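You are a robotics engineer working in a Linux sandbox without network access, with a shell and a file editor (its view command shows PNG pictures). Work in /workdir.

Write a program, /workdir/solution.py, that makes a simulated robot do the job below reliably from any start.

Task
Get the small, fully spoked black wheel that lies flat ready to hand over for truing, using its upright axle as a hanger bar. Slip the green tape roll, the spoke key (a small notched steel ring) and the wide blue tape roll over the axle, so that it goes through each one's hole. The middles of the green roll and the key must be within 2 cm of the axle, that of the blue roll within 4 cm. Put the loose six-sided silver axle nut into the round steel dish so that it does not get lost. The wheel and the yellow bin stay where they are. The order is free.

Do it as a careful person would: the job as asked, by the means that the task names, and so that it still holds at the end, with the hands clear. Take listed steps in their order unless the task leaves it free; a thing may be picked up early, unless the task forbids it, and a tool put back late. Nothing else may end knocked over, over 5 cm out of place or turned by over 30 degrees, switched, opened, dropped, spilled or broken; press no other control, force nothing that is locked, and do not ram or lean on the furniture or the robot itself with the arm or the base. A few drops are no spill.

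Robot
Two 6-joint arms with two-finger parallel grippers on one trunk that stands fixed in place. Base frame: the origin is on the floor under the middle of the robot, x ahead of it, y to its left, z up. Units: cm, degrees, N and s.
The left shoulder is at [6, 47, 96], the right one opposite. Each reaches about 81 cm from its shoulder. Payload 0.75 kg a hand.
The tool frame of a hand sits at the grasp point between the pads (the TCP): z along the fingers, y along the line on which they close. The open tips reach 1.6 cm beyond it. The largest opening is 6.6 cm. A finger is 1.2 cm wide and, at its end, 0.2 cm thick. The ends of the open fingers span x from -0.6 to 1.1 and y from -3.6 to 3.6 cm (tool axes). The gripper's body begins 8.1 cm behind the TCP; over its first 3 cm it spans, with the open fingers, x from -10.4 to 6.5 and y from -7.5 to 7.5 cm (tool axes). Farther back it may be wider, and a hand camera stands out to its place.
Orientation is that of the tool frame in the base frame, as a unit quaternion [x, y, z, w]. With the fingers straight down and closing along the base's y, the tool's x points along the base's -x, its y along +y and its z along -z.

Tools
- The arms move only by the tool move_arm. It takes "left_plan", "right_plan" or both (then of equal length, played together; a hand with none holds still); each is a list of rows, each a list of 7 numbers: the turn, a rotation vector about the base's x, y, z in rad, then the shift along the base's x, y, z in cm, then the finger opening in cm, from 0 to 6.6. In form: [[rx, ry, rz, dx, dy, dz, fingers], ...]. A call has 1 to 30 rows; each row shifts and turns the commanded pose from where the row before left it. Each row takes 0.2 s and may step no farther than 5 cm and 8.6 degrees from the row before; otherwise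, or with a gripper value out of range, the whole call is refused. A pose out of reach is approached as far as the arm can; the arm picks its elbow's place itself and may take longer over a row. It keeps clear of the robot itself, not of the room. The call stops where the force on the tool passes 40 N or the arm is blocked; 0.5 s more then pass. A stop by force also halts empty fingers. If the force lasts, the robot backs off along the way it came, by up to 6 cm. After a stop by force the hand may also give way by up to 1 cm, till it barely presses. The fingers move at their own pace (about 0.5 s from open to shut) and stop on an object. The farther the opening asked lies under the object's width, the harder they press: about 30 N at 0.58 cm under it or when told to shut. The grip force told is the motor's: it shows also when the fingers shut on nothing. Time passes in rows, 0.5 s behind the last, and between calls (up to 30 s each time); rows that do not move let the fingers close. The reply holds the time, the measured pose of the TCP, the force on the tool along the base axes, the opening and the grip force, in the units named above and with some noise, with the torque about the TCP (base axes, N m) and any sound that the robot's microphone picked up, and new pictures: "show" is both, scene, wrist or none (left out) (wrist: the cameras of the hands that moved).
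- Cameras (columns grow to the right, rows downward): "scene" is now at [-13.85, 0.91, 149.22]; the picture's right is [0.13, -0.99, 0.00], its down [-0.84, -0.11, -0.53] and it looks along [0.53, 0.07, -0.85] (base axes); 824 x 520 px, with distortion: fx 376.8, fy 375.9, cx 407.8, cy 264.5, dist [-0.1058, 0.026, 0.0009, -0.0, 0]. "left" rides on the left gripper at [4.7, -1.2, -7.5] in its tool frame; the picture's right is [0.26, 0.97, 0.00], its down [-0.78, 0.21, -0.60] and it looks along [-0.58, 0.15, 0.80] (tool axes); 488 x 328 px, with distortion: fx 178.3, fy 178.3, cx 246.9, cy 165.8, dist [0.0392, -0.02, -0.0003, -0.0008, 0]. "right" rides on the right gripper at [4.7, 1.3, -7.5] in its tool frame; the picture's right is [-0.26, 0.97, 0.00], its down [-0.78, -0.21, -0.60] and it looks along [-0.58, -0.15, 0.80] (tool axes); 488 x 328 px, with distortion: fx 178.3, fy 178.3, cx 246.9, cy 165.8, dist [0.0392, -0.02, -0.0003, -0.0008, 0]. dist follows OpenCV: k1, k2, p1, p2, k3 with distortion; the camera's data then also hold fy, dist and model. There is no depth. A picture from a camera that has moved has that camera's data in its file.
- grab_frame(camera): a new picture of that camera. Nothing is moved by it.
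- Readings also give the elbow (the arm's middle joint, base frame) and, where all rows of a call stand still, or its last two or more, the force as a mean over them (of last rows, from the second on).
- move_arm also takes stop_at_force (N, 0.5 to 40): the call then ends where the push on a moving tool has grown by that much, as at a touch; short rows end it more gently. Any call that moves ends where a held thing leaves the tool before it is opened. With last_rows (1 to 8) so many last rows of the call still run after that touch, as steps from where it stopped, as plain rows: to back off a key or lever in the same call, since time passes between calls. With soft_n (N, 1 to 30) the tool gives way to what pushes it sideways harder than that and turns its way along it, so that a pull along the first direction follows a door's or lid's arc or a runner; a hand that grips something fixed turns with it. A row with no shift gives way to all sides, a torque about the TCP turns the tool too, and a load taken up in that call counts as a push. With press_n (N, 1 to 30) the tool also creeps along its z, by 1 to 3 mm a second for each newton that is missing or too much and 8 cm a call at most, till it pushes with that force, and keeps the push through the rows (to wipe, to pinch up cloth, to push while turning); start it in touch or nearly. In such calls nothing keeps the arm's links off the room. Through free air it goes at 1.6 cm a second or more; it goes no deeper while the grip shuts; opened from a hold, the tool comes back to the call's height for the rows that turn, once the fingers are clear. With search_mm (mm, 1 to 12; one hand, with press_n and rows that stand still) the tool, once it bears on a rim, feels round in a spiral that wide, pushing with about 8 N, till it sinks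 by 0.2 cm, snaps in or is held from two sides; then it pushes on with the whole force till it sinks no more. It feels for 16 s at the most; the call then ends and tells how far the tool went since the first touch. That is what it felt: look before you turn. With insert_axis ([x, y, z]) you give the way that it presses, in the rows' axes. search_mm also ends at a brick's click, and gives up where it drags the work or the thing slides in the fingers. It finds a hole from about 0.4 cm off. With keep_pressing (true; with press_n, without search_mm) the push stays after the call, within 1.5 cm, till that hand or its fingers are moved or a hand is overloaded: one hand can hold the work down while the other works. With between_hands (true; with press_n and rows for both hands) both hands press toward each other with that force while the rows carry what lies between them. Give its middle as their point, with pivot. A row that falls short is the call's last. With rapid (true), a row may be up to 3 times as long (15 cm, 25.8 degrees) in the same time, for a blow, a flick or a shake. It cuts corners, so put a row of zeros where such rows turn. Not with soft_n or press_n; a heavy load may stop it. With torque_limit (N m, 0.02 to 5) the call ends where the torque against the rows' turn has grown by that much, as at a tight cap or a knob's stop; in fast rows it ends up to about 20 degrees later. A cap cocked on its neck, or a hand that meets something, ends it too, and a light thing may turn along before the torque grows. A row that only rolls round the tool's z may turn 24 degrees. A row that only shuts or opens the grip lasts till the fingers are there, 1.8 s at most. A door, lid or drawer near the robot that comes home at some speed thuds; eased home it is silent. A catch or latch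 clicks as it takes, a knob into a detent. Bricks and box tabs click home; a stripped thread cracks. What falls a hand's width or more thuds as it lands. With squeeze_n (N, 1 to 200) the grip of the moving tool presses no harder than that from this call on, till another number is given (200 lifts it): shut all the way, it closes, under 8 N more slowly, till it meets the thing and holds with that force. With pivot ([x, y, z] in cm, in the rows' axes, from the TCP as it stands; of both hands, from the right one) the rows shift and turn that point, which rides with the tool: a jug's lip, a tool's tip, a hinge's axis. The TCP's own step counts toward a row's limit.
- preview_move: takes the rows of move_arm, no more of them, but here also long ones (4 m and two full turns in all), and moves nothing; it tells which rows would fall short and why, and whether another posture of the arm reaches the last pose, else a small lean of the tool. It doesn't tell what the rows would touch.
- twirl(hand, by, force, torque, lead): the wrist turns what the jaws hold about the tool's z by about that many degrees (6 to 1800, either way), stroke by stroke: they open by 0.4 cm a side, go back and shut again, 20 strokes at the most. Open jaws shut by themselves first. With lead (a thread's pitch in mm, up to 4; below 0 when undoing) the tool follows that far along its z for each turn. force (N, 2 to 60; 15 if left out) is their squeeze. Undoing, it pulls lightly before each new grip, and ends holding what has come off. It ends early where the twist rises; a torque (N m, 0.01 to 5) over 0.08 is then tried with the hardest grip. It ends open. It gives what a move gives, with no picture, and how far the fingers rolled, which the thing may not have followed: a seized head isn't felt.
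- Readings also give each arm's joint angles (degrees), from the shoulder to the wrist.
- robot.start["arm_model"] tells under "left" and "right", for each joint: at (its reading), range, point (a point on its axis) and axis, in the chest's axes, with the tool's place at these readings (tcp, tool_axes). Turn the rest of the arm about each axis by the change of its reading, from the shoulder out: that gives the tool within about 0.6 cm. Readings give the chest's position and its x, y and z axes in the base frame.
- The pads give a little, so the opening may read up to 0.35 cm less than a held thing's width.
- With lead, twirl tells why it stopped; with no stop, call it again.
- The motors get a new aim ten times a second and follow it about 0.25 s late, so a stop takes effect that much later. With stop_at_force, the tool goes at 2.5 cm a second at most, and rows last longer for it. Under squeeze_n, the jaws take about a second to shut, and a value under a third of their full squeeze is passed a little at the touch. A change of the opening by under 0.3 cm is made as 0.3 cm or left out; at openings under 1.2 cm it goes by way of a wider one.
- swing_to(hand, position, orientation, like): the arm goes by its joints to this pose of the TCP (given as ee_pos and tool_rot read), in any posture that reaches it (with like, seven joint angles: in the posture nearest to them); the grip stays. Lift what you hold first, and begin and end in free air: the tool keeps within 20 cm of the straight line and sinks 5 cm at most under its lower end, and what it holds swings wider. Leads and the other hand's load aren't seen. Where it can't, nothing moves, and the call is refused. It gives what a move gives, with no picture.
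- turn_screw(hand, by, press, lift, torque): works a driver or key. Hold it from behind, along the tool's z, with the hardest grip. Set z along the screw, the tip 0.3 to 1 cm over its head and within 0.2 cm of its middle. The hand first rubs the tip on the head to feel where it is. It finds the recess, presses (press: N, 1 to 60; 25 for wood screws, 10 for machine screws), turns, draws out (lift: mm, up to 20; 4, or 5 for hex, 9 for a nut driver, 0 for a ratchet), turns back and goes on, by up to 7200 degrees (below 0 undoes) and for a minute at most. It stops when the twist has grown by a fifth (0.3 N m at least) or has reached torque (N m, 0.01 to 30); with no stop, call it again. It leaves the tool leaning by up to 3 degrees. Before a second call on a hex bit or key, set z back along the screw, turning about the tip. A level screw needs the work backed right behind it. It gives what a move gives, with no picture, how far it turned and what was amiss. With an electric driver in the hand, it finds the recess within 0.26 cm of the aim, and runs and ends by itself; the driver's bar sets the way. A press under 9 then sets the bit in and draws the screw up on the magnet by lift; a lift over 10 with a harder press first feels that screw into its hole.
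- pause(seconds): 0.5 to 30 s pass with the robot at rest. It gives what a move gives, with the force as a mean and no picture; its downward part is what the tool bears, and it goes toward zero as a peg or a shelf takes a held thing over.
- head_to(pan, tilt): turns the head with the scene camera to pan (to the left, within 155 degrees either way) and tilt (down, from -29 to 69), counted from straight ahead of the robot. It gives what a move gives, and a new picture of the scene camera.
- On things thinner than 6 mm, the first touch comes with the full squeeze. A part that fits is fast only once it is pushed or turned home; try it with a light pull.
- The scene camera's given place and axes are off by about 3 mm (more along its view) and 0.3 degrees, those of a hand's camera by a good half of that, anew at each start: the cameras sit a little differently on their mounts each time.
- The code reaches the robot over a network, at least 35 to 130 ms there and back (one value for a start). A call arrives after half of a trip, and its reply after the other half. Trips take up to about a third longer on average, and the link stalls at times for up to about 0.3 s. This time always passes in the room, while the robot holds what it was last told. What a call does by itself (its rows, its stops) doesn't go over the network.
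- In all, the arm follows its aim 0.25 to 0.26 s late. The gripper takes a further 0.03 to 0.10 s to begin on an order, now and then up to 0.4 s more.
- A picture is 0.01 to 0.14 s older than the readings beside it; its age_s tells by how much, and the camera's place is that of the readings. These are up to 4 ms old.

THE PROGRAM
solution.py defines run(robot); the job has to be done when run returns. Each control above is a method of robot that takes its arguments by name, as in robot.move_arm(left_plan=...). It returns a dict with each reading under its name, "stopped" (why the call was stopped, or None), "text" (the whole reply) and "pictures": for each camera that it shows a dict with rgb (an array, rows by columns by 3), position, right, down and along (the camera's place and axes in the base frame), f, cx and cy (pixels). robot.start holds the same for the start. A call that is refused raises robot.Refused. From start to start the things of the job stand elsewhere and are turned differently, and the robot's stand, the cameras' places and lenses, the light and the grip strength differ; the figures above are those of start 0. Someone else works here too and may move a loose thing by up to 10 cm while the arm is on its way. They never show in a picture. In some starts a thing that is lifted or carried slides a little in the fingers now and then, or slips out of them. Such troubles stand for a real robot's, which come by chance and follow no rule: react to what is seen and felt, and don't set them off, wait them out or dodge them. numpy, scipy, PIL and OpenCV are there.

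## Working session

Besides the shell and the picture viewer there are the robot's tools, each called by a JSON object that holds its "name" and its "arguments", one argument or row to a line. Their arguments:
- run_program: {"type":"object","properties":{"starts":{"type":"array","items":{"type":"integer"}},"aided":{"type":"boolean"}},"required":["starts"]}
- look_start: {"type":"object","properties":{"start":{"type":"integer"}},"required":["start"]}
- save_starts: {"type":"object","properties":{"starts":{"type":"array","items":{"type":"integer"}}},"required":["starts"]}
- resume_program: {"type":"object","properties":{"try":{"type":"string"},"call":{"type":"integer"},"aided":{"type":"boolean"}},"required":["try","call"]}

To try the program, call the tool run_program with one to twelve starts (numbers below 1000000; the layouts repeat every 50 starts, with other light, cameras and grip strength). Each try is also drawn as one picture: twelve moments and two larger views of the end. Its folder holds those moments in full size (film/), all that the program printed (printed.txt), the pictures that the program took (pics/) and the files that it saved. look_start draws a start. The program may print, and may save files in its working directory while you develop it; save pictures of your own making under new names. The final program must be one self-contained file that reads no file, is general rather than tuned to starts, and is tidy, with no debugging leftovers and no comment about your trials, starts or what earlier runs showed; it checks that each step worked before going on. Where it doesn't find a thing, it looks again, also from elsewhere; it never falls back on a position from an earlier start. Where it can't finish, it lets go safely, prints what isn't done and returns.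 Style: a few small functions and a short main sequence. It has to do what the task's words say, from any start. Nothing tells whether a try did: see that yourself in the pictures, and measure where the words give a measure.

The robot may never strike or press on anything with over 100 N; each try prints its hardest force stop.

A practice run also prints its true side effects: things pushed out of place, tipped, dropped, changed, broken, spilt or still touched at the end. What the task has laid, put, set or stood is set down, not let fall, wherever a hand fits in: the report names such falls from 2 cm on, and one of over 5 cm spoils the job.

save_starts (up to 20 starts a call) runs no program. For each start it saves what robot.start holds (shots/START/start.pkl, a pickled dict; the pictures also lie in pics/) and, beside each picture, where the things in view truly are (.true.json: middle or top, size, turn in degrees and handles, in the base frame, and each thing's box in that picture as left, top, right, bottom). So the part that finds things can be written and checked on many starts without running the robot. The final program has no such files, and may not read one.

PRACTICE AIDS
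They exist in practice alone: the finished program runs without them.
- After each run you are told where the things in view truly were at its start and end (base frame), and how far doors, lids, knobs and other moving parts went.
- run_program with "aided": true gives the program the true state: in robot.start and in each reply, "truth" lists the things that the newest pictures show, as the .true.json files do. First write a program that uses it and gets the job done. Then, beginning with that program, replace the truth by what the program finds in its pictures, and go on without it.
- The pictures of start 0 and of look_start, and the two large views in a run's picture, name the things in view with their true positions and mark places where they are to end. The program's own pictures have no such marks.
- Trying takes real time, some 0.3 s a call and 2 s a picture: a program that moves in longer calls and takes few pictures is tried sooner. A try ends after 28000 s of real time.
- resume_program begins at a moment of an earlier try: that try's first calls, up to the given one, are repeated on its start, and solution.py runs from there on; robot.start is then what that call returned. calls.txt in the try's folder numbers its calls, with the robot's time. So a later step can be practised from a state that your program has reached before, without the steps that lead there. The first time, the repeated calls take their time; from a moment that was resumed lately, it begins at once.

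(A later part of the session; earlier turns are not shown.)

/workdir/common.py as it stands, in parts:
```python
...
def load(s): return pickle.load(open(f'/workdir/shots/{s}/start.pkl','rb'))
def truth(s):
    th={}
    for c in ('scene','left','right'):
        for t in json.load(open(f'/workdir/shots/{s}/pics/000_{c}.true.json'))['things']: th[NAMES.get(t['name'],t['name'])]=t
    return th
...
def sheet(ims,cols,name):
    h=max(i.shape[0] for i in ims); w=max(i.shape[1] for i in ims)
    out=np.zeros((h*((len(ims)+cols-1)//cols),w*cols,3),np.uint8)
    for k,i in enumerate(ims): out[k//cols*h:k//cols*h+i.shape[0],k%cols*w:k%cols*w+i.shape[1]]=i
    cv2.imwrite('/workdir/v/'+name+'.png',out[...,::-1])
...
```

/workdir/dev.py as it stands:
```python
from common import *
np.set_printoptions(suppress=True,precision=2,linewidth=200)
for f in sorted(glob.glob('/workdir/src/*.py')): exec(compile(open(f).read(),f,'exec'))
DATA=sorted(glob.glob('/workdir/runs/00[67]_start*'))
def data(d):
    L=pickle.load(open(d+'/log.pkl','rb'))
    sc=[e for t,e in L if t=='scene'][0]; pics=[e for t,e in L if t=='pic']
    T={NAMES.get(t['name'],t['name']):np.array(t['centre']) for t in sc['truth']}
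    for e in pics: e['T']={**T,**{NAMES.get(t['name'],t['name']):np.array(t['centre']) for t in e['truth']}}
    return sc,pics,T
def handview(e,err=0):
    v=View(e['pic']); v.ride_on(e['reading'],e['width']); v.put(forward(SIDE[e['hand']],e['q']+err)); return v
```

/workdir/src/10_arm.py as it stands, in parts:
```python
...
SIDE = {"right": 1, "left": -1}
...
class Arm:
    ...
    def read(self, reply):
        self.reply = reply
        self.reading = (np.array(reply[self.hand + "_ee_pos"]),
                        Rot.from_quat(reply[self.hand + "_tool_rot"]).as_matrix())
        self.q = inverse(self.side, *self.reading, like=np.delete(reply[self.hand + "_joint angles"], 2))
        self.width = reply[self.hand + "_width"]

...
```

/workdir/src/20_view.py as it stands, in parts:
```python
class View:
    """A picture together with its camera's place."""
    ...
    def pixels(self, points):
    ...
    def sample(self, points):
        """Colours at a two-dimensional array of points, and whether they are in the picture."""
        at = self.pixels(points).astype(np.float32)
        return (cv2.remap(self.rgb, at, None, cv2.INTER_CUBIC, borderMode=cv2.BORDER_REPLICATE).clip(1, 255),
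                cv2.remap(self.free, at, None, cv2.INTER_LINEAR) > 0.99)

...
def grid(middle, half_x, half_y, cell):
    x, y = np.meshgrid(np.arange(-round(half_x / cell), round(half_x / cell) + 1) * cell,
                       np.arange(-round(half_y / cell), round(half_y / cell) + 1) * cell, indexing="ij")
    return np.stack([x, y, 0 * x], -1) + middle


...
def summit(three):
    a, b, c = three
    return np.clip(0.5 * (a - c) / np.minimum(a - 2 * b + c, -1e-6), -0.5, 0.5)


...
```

View /workdir/v/a.png

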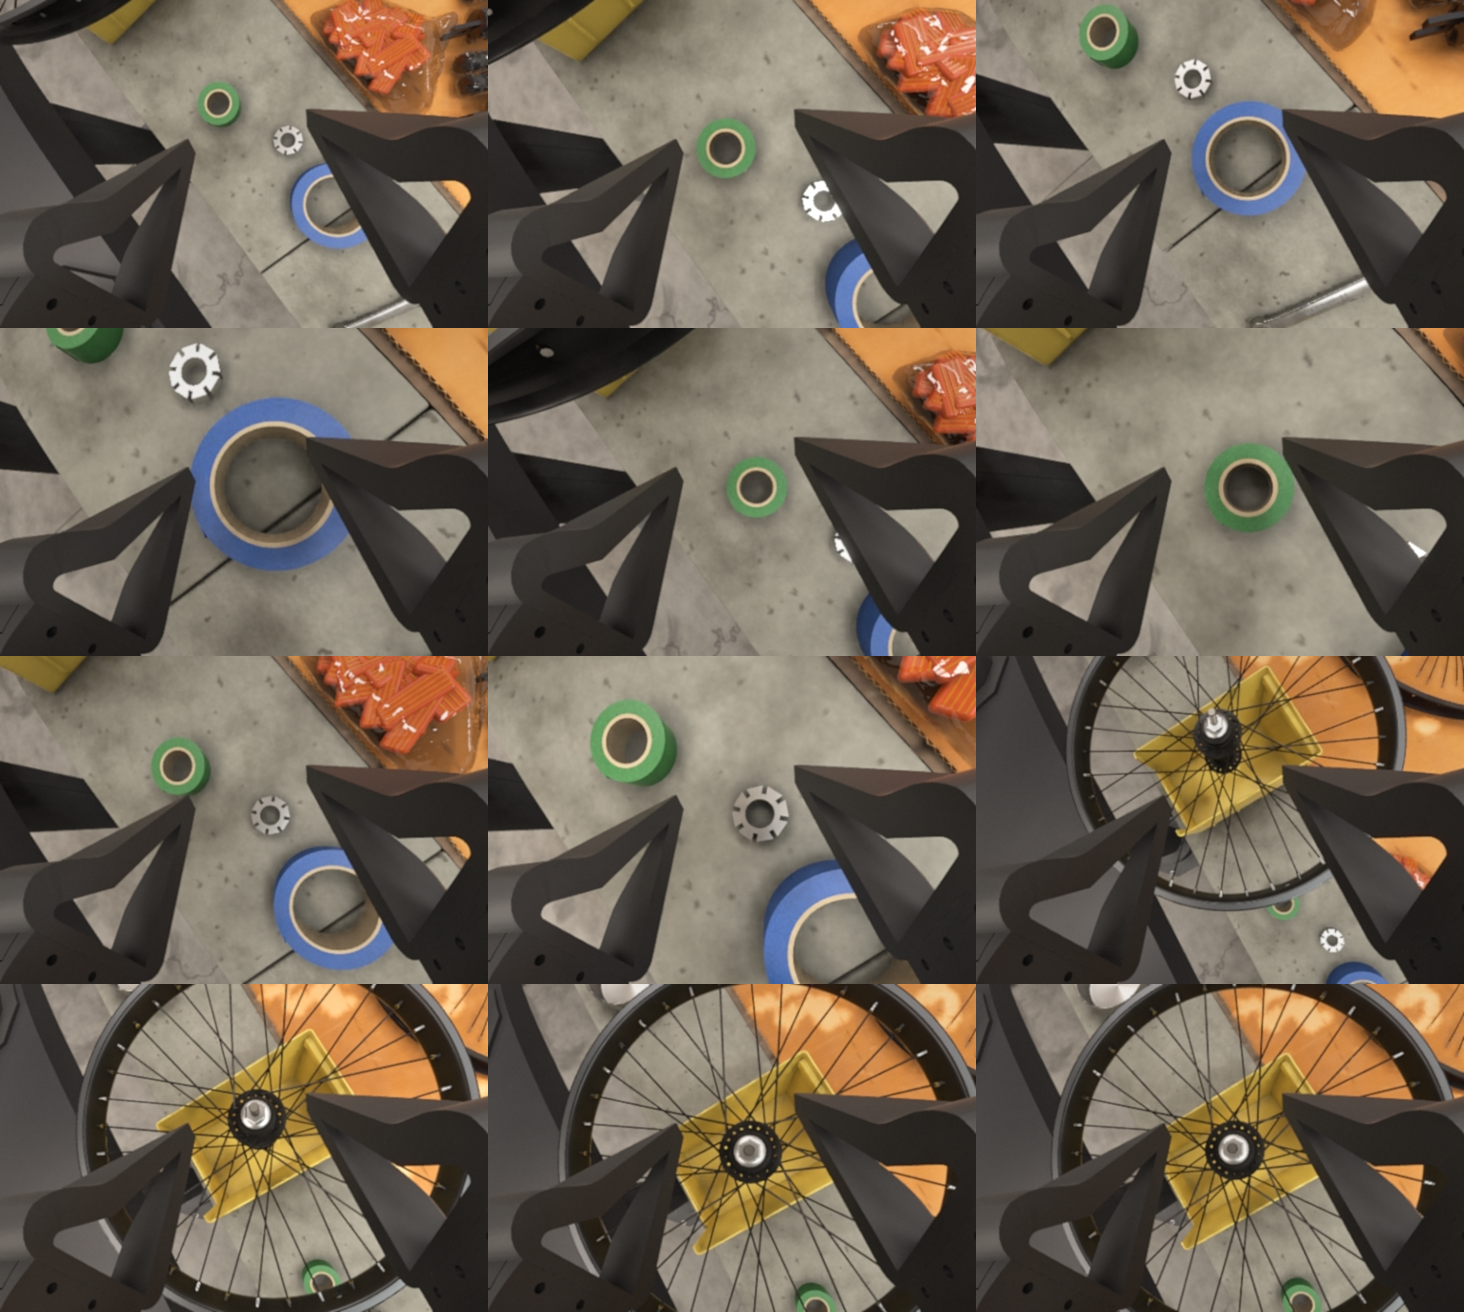

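View /workdir/v/b.png

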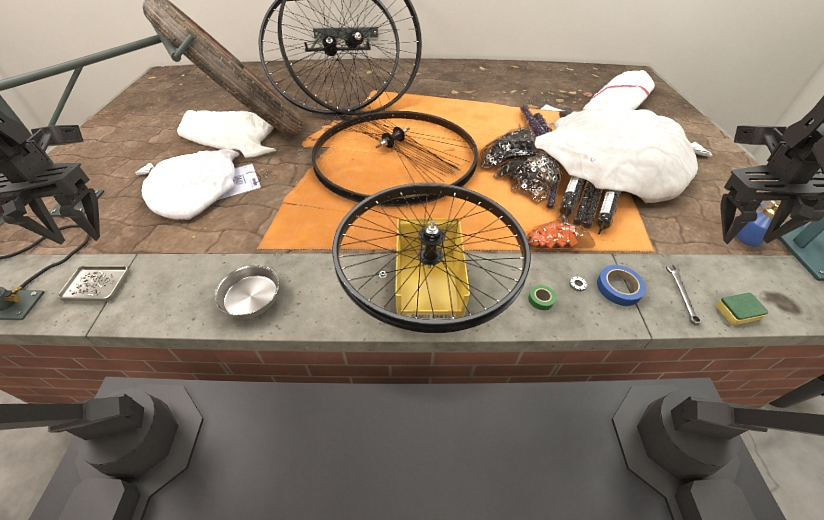

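```bash
cd /workdir && cat > t_fing.py <<'E'
from dev import *
# silhouette edges of the +y finger: (start, end)
E0=np.array([[[.3,0,1.5],[1.05,0,1.5]],[[.05,.03,1.25],[-.55,.2,-.3]],[[1.25,.2,1.3],[1.6,.8,-.2]]])
obs=[]
for d in DATA:
    sc,pics,T=data(d)
    for h in SIDE:
        O=[]
        for e in [e for e in pics if e['hand']==h and e['tag']!='wheel']:
            v=handview(e); v.put((np.zeros(3),np.eye(3)))
            for side in(-1,1):
                for k,(a,b) in enumerate(E0):
                    P=(a+np.linspace(0,1,8)[:,None]*(b-a)+[0,e['width']/2,0])*[1,side,1]
                    px=v.pixels(P); t=px[-1]-px[0]; t/=np.linalg.norm(t); nn=np.array([t[1],-t[0]])
                    inside=v.pixels((np.array([.5,.45+e['width']/2,-.3]))*[1,side,1])
                    if (inside-px[4])@nn>0: nn=-nn
                    s=np.arange(-10,10.01,.25); S=px[:,None]+s[:,None]*nn
                    I=map_coordinates(v.rgb.mean(2),[S[...,1],S[...,0]],order=3); g=cv2.GaussianBlur(np.gradient(I,axis=1),(0,0),2,sigmaY=.01)
                    for i in range(8):
                        j=g[i,1:-1].argmax()+1
                        if g[i,j]>2: O.append((side,k,e['width'],*(px[i]+nn*(s[j]+.25*summit(g[i,j-1:j+2])))))
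        O=np.array(O); n=cv2.undistortPoints(np.ascontiguousarray(O[:,None,3:]),v.lens,v.dist)[:,0]
        D=np.c_[n,np.ones(len(n))]@v.axes
        obs.append((d,h,O,D/np.linalg.norm(D,axis=1)[:,None],v.position,v))
def res(X):
    A=E0[:,:2]+X[:18].reshape(3,2,3); out=[]
    for i,(d,h,O,D,c,v) in enumerate(obs):
        m=np.c_[np.ones(len(O)),O[:,0],np.ones(len(O))]; off=np.c_[0*O[:,2],O[:,2]/2,0*O[:,2]]
        c=c+X[18+3*i:21+3*i]
        a=(A[O[:,1].astype(int),0]+off)*m-c; b=(A[O[:,1].astype(int),1]+off)*m-c; n=np.cross(a,b); n/=np.linalg.norm(n,axis=1)[:,None]
        out.append((D*n).sum(1)*178/2)
    return np.r_[np.concatenate(out),X[:18]/.2,X[18:]/.17]
s=least_squares(res,np.zeros(18+3*len(obs)),loss='soft_l1',f_scale=.3); s=least_squares(res,s.x,loss='cauchy',f_scale=.5)
print(np.median(abs(s.fun))*2,(abs(s.fun)>.5).mean()); A=(E0[:,:2]+s.x[:18].reshape(3,2,3)); print(A.round(3).tolist()); m=s.x[18:].reshape(-1,3); print(m.T); print(m.std(0),m.mean(0)); print(np.unique(np.concatenate([o[2][:,2] for o in obs])))
print(np.array([o[4] for o in obs]).T)
ims=[]
for i,(d,h,O,D,c,v) in enumerate(obs[:8]):
    v.position=c+m[i]; x0,y0=(160,85)
    im=cv2.resize(v.rgb[y0:y0+95,x0:x0+180].astype(np.uint8),None,fx=4,fy=4,interpolation=cv2.INTER_CUBIC)
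    for side in(-1,1):
        for a in A:
            p=(v.pixels((a+[0,3.3,0])*[1,side,1])-[x0,y0]+.5)*4-.5; cv2.line(im,tuple(p[0].round().astype(int)),tuple(p[1].round().astype(int)),(255,0,0),1)
    ims.append(im)
sheet(ims,2,'a')
E
time python3 t_fing.py
```

```text
0.1254863666362293 0.09807180851063829
[[[0.301, -0.059, 1.428], [1.051, -0.053, 1.444]], [[-0.217, -0.034, 1.257], [-0.76, 0.106, -0.291]], [[0.792, 0.36, 1.312], [1.132, 0.914, -0.186]]]
[[-0.14  0.06 -0.06  0.09  0.04  0.09 -0.41  0.2  -0.22  0.12  0.05 -0.06 -0.05  0.04 -0.21  0.06 -0.1  -0.17  0.01  0.16]
 [-0.03  0.02 -0.18  0.28  0.11 -0.05 -0.13 -0.   -0.01 -0.11  0.    0.03  0.02  0.08  0.02  0.04  0.04  0.2   0.04 -0.03]
 [-0.02  0.12  0.34 -0.15 -0.07  0.07  0.13 -0.35  0.04 -0.11 -0.36 -0.17  0.05  0.03  0.47 -0.28 -0.31  0.1  -0.26  0.03]]
[0.15 0.1  0.21] [-0.03  0.02 -0.04]
[6.59 6.6  6.61]
[[ 4.73  4.59  4.77  4.63  4.71  4.59  4.77  4.56  4.74  4.59  4.73  4.61  4.75  4.72  4.7   4.73  4.75  4.64  4.71  4.58]
 [ 1.22 -1.28  1.27 -1.34  1.16 -1.2   1.22 -1.29  1.16 -1.22  1.17 -1.29  1.31 -1.35  1.24 -1.18  1.29 -1.34  1.19 -1.21]
 [-7.51 -7.58 -7.53 -7.52 -7.53 -7.58 -7.51 -7.58 -7.52 -7.57 -7.51 -7.56 -7.53 -7.48 -7.57 -7.45 -7.52 -7.53 -7.53 -7.56]]
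real	0m11.358s
user	0m15.473s
sys	0m0.257s
```

View /workdir/v/a.png

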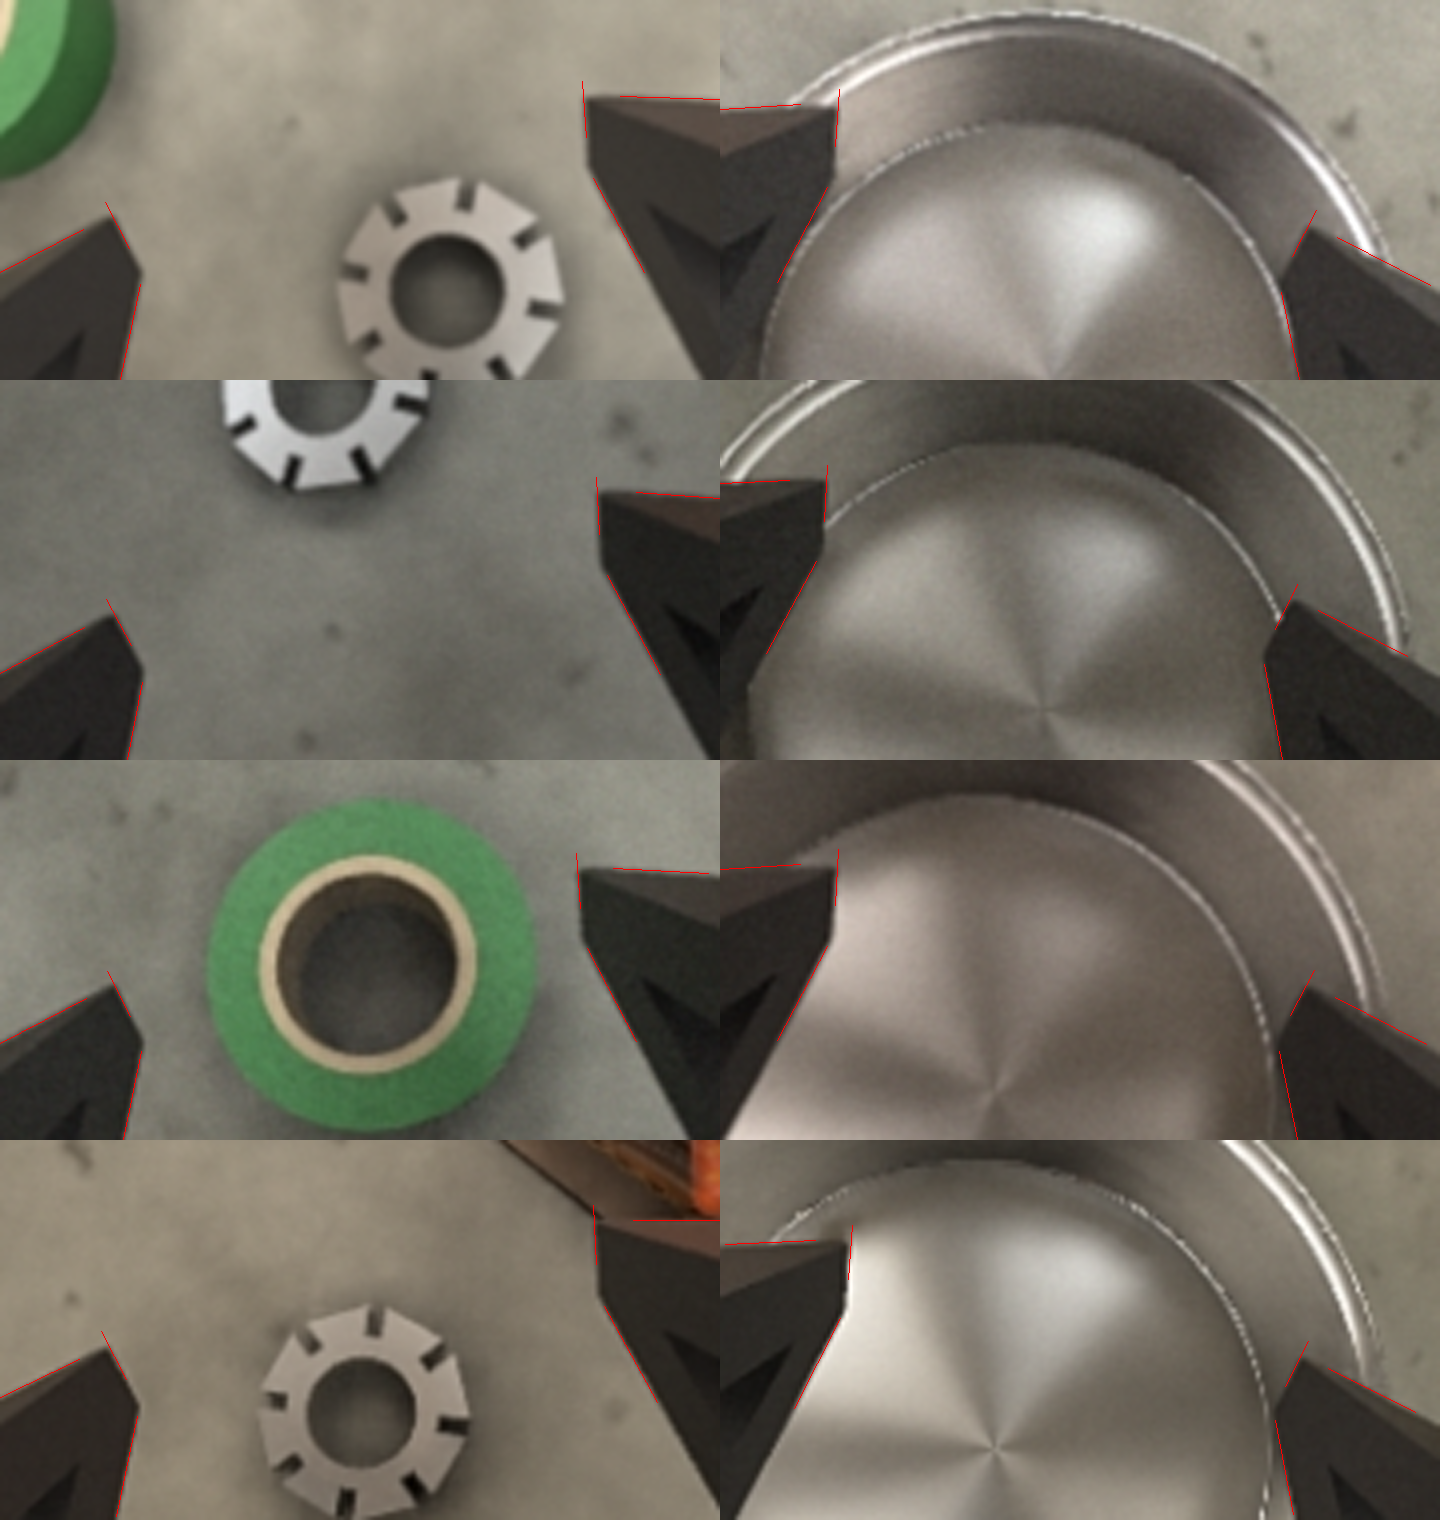

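```bash
cd /workdir
cat > t0.py <<'E'
from dev import *
REG=pickle.load(open('reg.pkl','rb'))
for name,h,half,z in (('key','right',3.2,78.9),('nut','left',2.4,78.9)):
  ims=[]
  for d in DATA:
    sc,pics,T=data(d); row=[]
    vs=[(View(sc['pic']),T)]+[(handview(e,REG[d,k][0] if REG[d,k][1]>12 else REG[d,0 if h=='right' else [i for i,e in enumerate(pics) if e['hand']=='left'][0]][0]),e['T']) for k,e in enumerate(pics) if e['hand']==h and e['tag']!='wheel']
    for v,TT in vs:
        if name not in TT: continue
        p=TT[name].copy(); p[2]=z
        rgb,seen=v.sample(grid(p,half,half,half/60))
        if seen.mean()>.4: row.append(rgb[::-1,::-1].astype(np.uint8))
    row=row[:6]; row+=[np.zeros((121,121,3),np.uint8)]*(6-len(row)); ims+=row
  sheet(ims,12,name)
E
python3 t0.py
```

```text
(no output)
```

View /workdir/v/key.png

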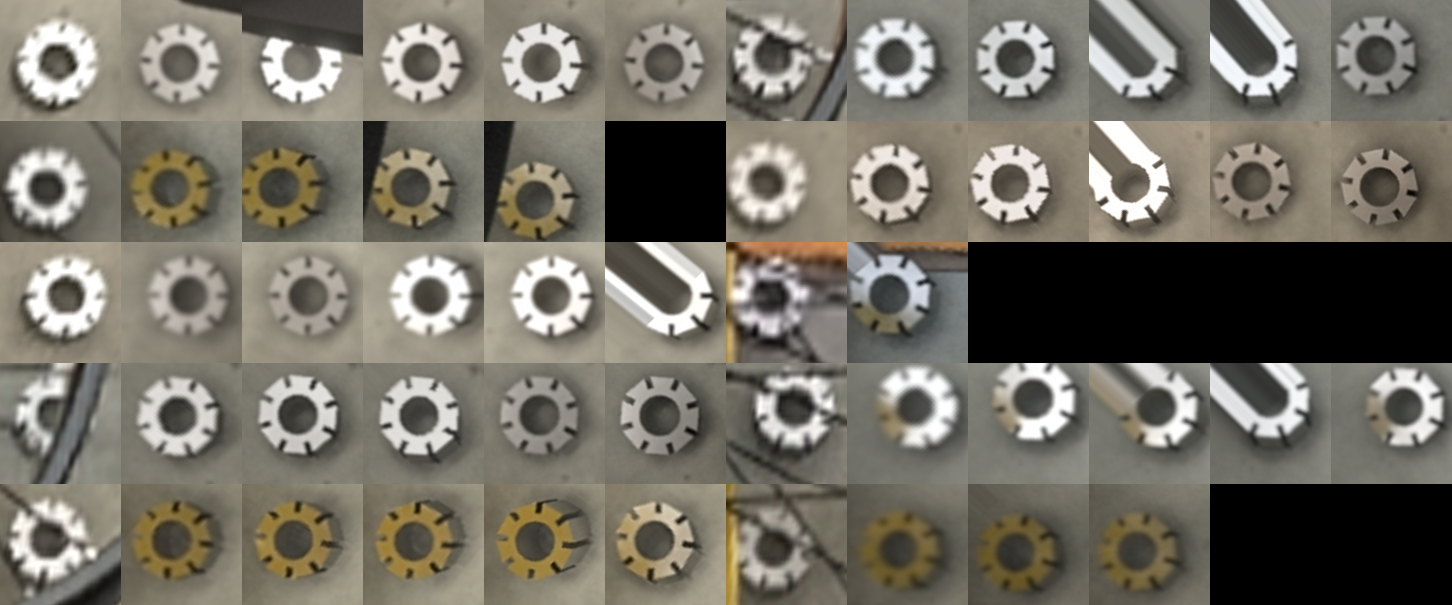

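View /workdir/v/nut.png

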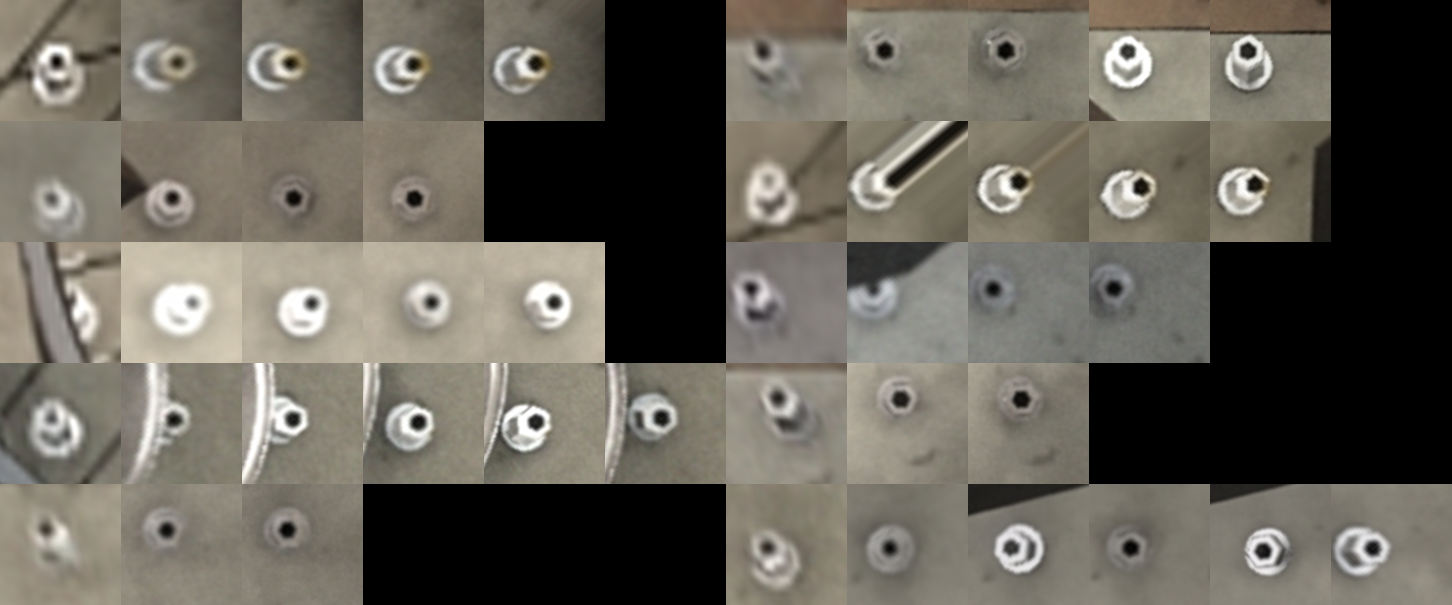

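```bash
cd /workdir && cat > t0.py <<'E'
from dev import *
REG=pickle.load(open('reg.pkl','rb'))
ims=[]
for d in DATA[:5]:
    sc,pics,T=data(d); W=T['wheel']
    for v in [View(sc['pic'])]+[handview(e,REG[d,0][0]) for e in pics if e['tag']=='wheel' and e['hand']=='right'][1:3]:
        a,r=np.meshgrid(np.linspace(0,2*np.pi,1400),np.linspace(22.5,17,90))
        P=np.stack([W[0]+r*np.cos(a),W[1]+r*np.sin(a),94.3+0*a],-1)
        rgb,seen=v.sample(P); ims.append((rgb*(0.4+0.6*seen[...,None])*1.3).clip(0,255).astype(np.uint8))
sheet(ims,1,'a')
E
python3 t0.py
```

```text
(no output)
```

View /workdir/v/a.png

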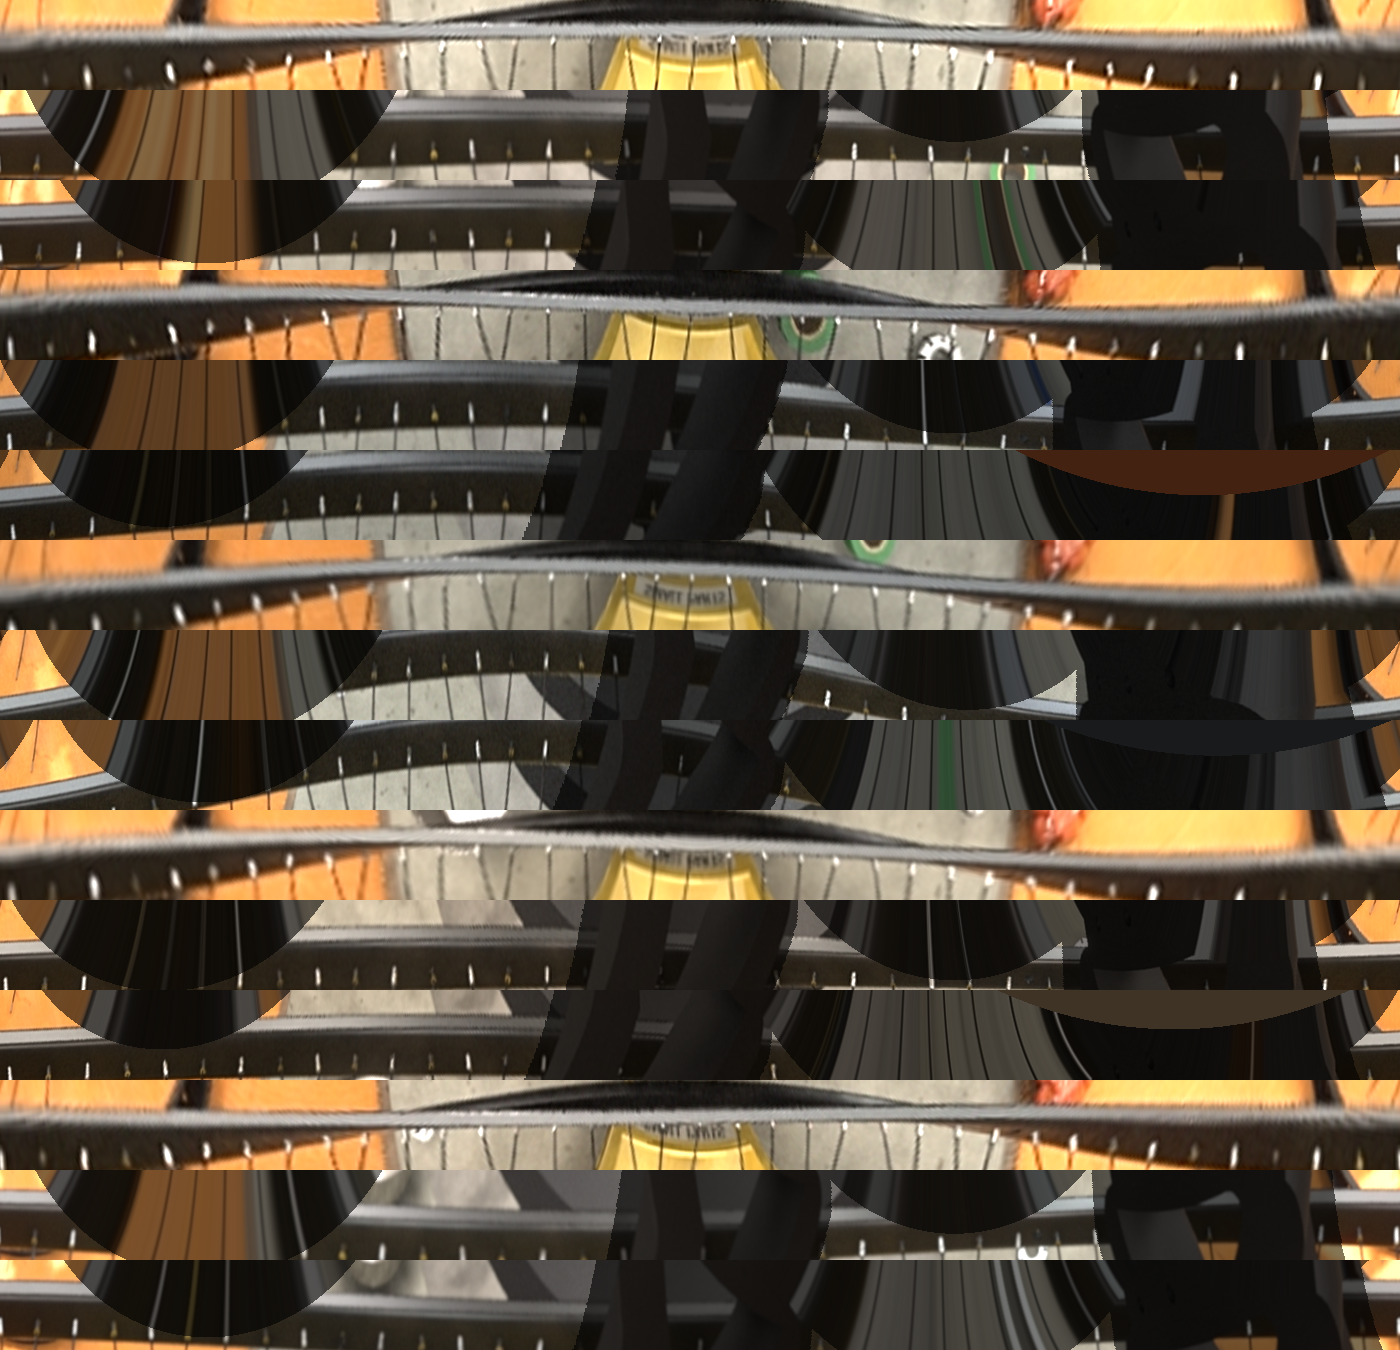

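```bash
cd /workdir && mkdir -p old && cp -r src old/src0 && cp dev.py old/ && cat > t_f2.py <<'E'
exec(open('t_fing.py').read().split('def res')[0].replace("E0=np.array([[[.3,0,1.5],[1.05,0,1.5]],[[.05,.03,1.25],[-.55,.2,-.3]],[[1.25,.2,1.3],[1.6,.8,-.2]]])","E0=np.array([[[.1,0,1.59],[.75,0,1.59]],[[-.25,.02,1.25],[-.8,.15,-.2]],[[.8,.35,1.4],[1.1,.9,-.1]]])"))
sig=np.full((3,2,3),.2); sig[0,:,1]=.002; sig[0,:,0]=.002; sig[1:,:,2]=.002; sig[1,0,1]=.02
def res(X):
    A=E0[:,:2]+X[:18].reshape(3,2,3); out=[]
    for i,(d,h,O,D,c,v) in enumerate(obs):
        m=np.c_[np.ones(len(O)),O[:,0],np.ones(len(O))]; off=np.c_[0*O[:,2],O[:,2]/2,0*O[:,2]]
        c=c+X[18+3*i:21+3*i]
        a=(A[O[:,1].astype(int),0]+off)*m-c; b=(A[O[:,1].astype(int),1]+off)*m-c; n=np.cross(a,b); n/=np.linalg.norm(n,axis=1)[:,None]
        out.append((D*n).sum(1)*178/2)
    return np.r_[np.concatenate(out),X[:18]/sig.ravel(),X[18:]/.17]
s=least_squares(res,np.zeros(18+3*len(obs)),loss='soft_l1',f_scale=.3); s=least_squares(res,s.x,loss='cauchy',f_scale=.5)
print(np.median(abs(s.fun))*2,(abs(s.fun)>.5).mean()); A=(E0[:,:2]+s.x[:18].reshape(3,2,3)); print(A.round(3).tolist()); m=s.x[18:].reshape(-1,3); print(m.T); print(m.std(0),m.mean(0))
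E
python3 t_f2.py; python3 - <<'E'
from common import *
s=load(0); print({k:(v if k not in('pictures','arm_model','text') else '') for k,v in s.items()}); print({k:v for k,v in s['pictures']['right'].items() if k!='rgb'})
print(json.dumps(truth(0)['wheel'])); print(json.dumps(truth(0)['key']))
E
```

```text
0.09799552357891886 0.07224563515954245
[[[0.1, -0.0, 1.564], [0.75, 0.0, 1.559]], [[-0.323, 0.026, 1.25], [-0.85, 0.172, -0.2]], [[0.753, 0.409, 1.4], [1.081, 0.976, -0.1]]]
[[-0.13  0.09 -0.05  0.1   0.05  0.13 -0.41  0.22 -0.21  0.14  0.06 -0.06 -0.04  0.07 -0.2   0.07 -0.09 -0.16  0.03  0.2 ]
 [-0.01  0.   -0.16  0.26  0.13 -0.08 -0.11 -0.03  0.02 -0.13  0.02  0.01  0.04  0.06  0.04  0.02  0.06  0.18  0.07 -0.06]
 [-0.05  0.09  0.31 -0.17 -0.1   0.07  0.1  -0.37  0.01 -0.14 -0.4  -0.21  0.01  0.    0.44 -0.32 -0.34  0.07 -0.3   0.02]]
[0.15 0.1  0.22] [-0.01  0.02 -0.06]
{'stopped': None, 'text': '', 'time_s': 0.0, 'left_ee_pos': [26.77, 11.25, 111.87], 'left_tool_rot': [0.001, 1.0, 0.005, -0.003], 'left_ft_force': [0.7, -0.6, 0.1], 'left_wrist_torque': [0.03, -0.02, 0.01], 'left_width': 6.6, 'left_finger_force': 0.0, 'left_joint angles': [59.9, 13.2, 0.0, 61.3, 0.0, 106.1, 59.7], 'left_elbow': [12.41, 35.99, 123.81], 'right_ee_pos': [26.78, -11.15, 114.29], 'right_tool_rot': [0.0, 1.0, -0.005, -0.003], 'right_ft_force': [-0.3, 0.8, 1.1], 'right_wrist_torque': [0.03, -0.04, -0.03], 'right_width': 6.6, 'right_finger_force': 0.1, 'right_joint angles': [59.9, 15.5, 0.0, 53.2, 0.0, 112.1, 59.9], 'right_elbow': [12.89, -35.1, 123.3], 'chest position': [-0.01, 0.02, 95.99], 'chest axes': [[1.0, -0.0002, 0.0], [0.0002, 1.0, 0.0], [0.0, 0.0, 1.0]], 'head pan, tilt': [7.5, 57.8], 'pictures': '', 'arm_model': ''}
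{'position': array([ 22.14,  -9.84, 121.85]), 'right': array([ 0.2533,  0.9673, -0.012 ]), 'down': array([ 0.7801, -0.197 ,  0.5938]), 'along': array([ 0.572 , -0.1598, -0.8046]), 'f': 178.3, 'cx': 246.9, 'cy': 165.8, 'fy': 178.3, 'dist': array([ 0.0392, -0.02  , -0.0003, -0.0008,  0.    ]), 'model': 'radial', 'age_s': 0.023}
{"name": "small laced wheel", "centre": [50.0, 0.0, 92.8], "size": [41.9, 41.9, 14.0], "yaw": -90.0, "tilt": 0, "foot_top_z": [85.6, 99.9], "box": [232, 54, 471, 240]}
{"name": "spoke key", "centre": [59.1, -40.0, 78.4], "size": [4.0, 4.0, 0.9], "yaw": -95.0, "tilt": 0, "foot_top_z": [78.0, 78.9], "box": [189, 185, 202, 195]}
```

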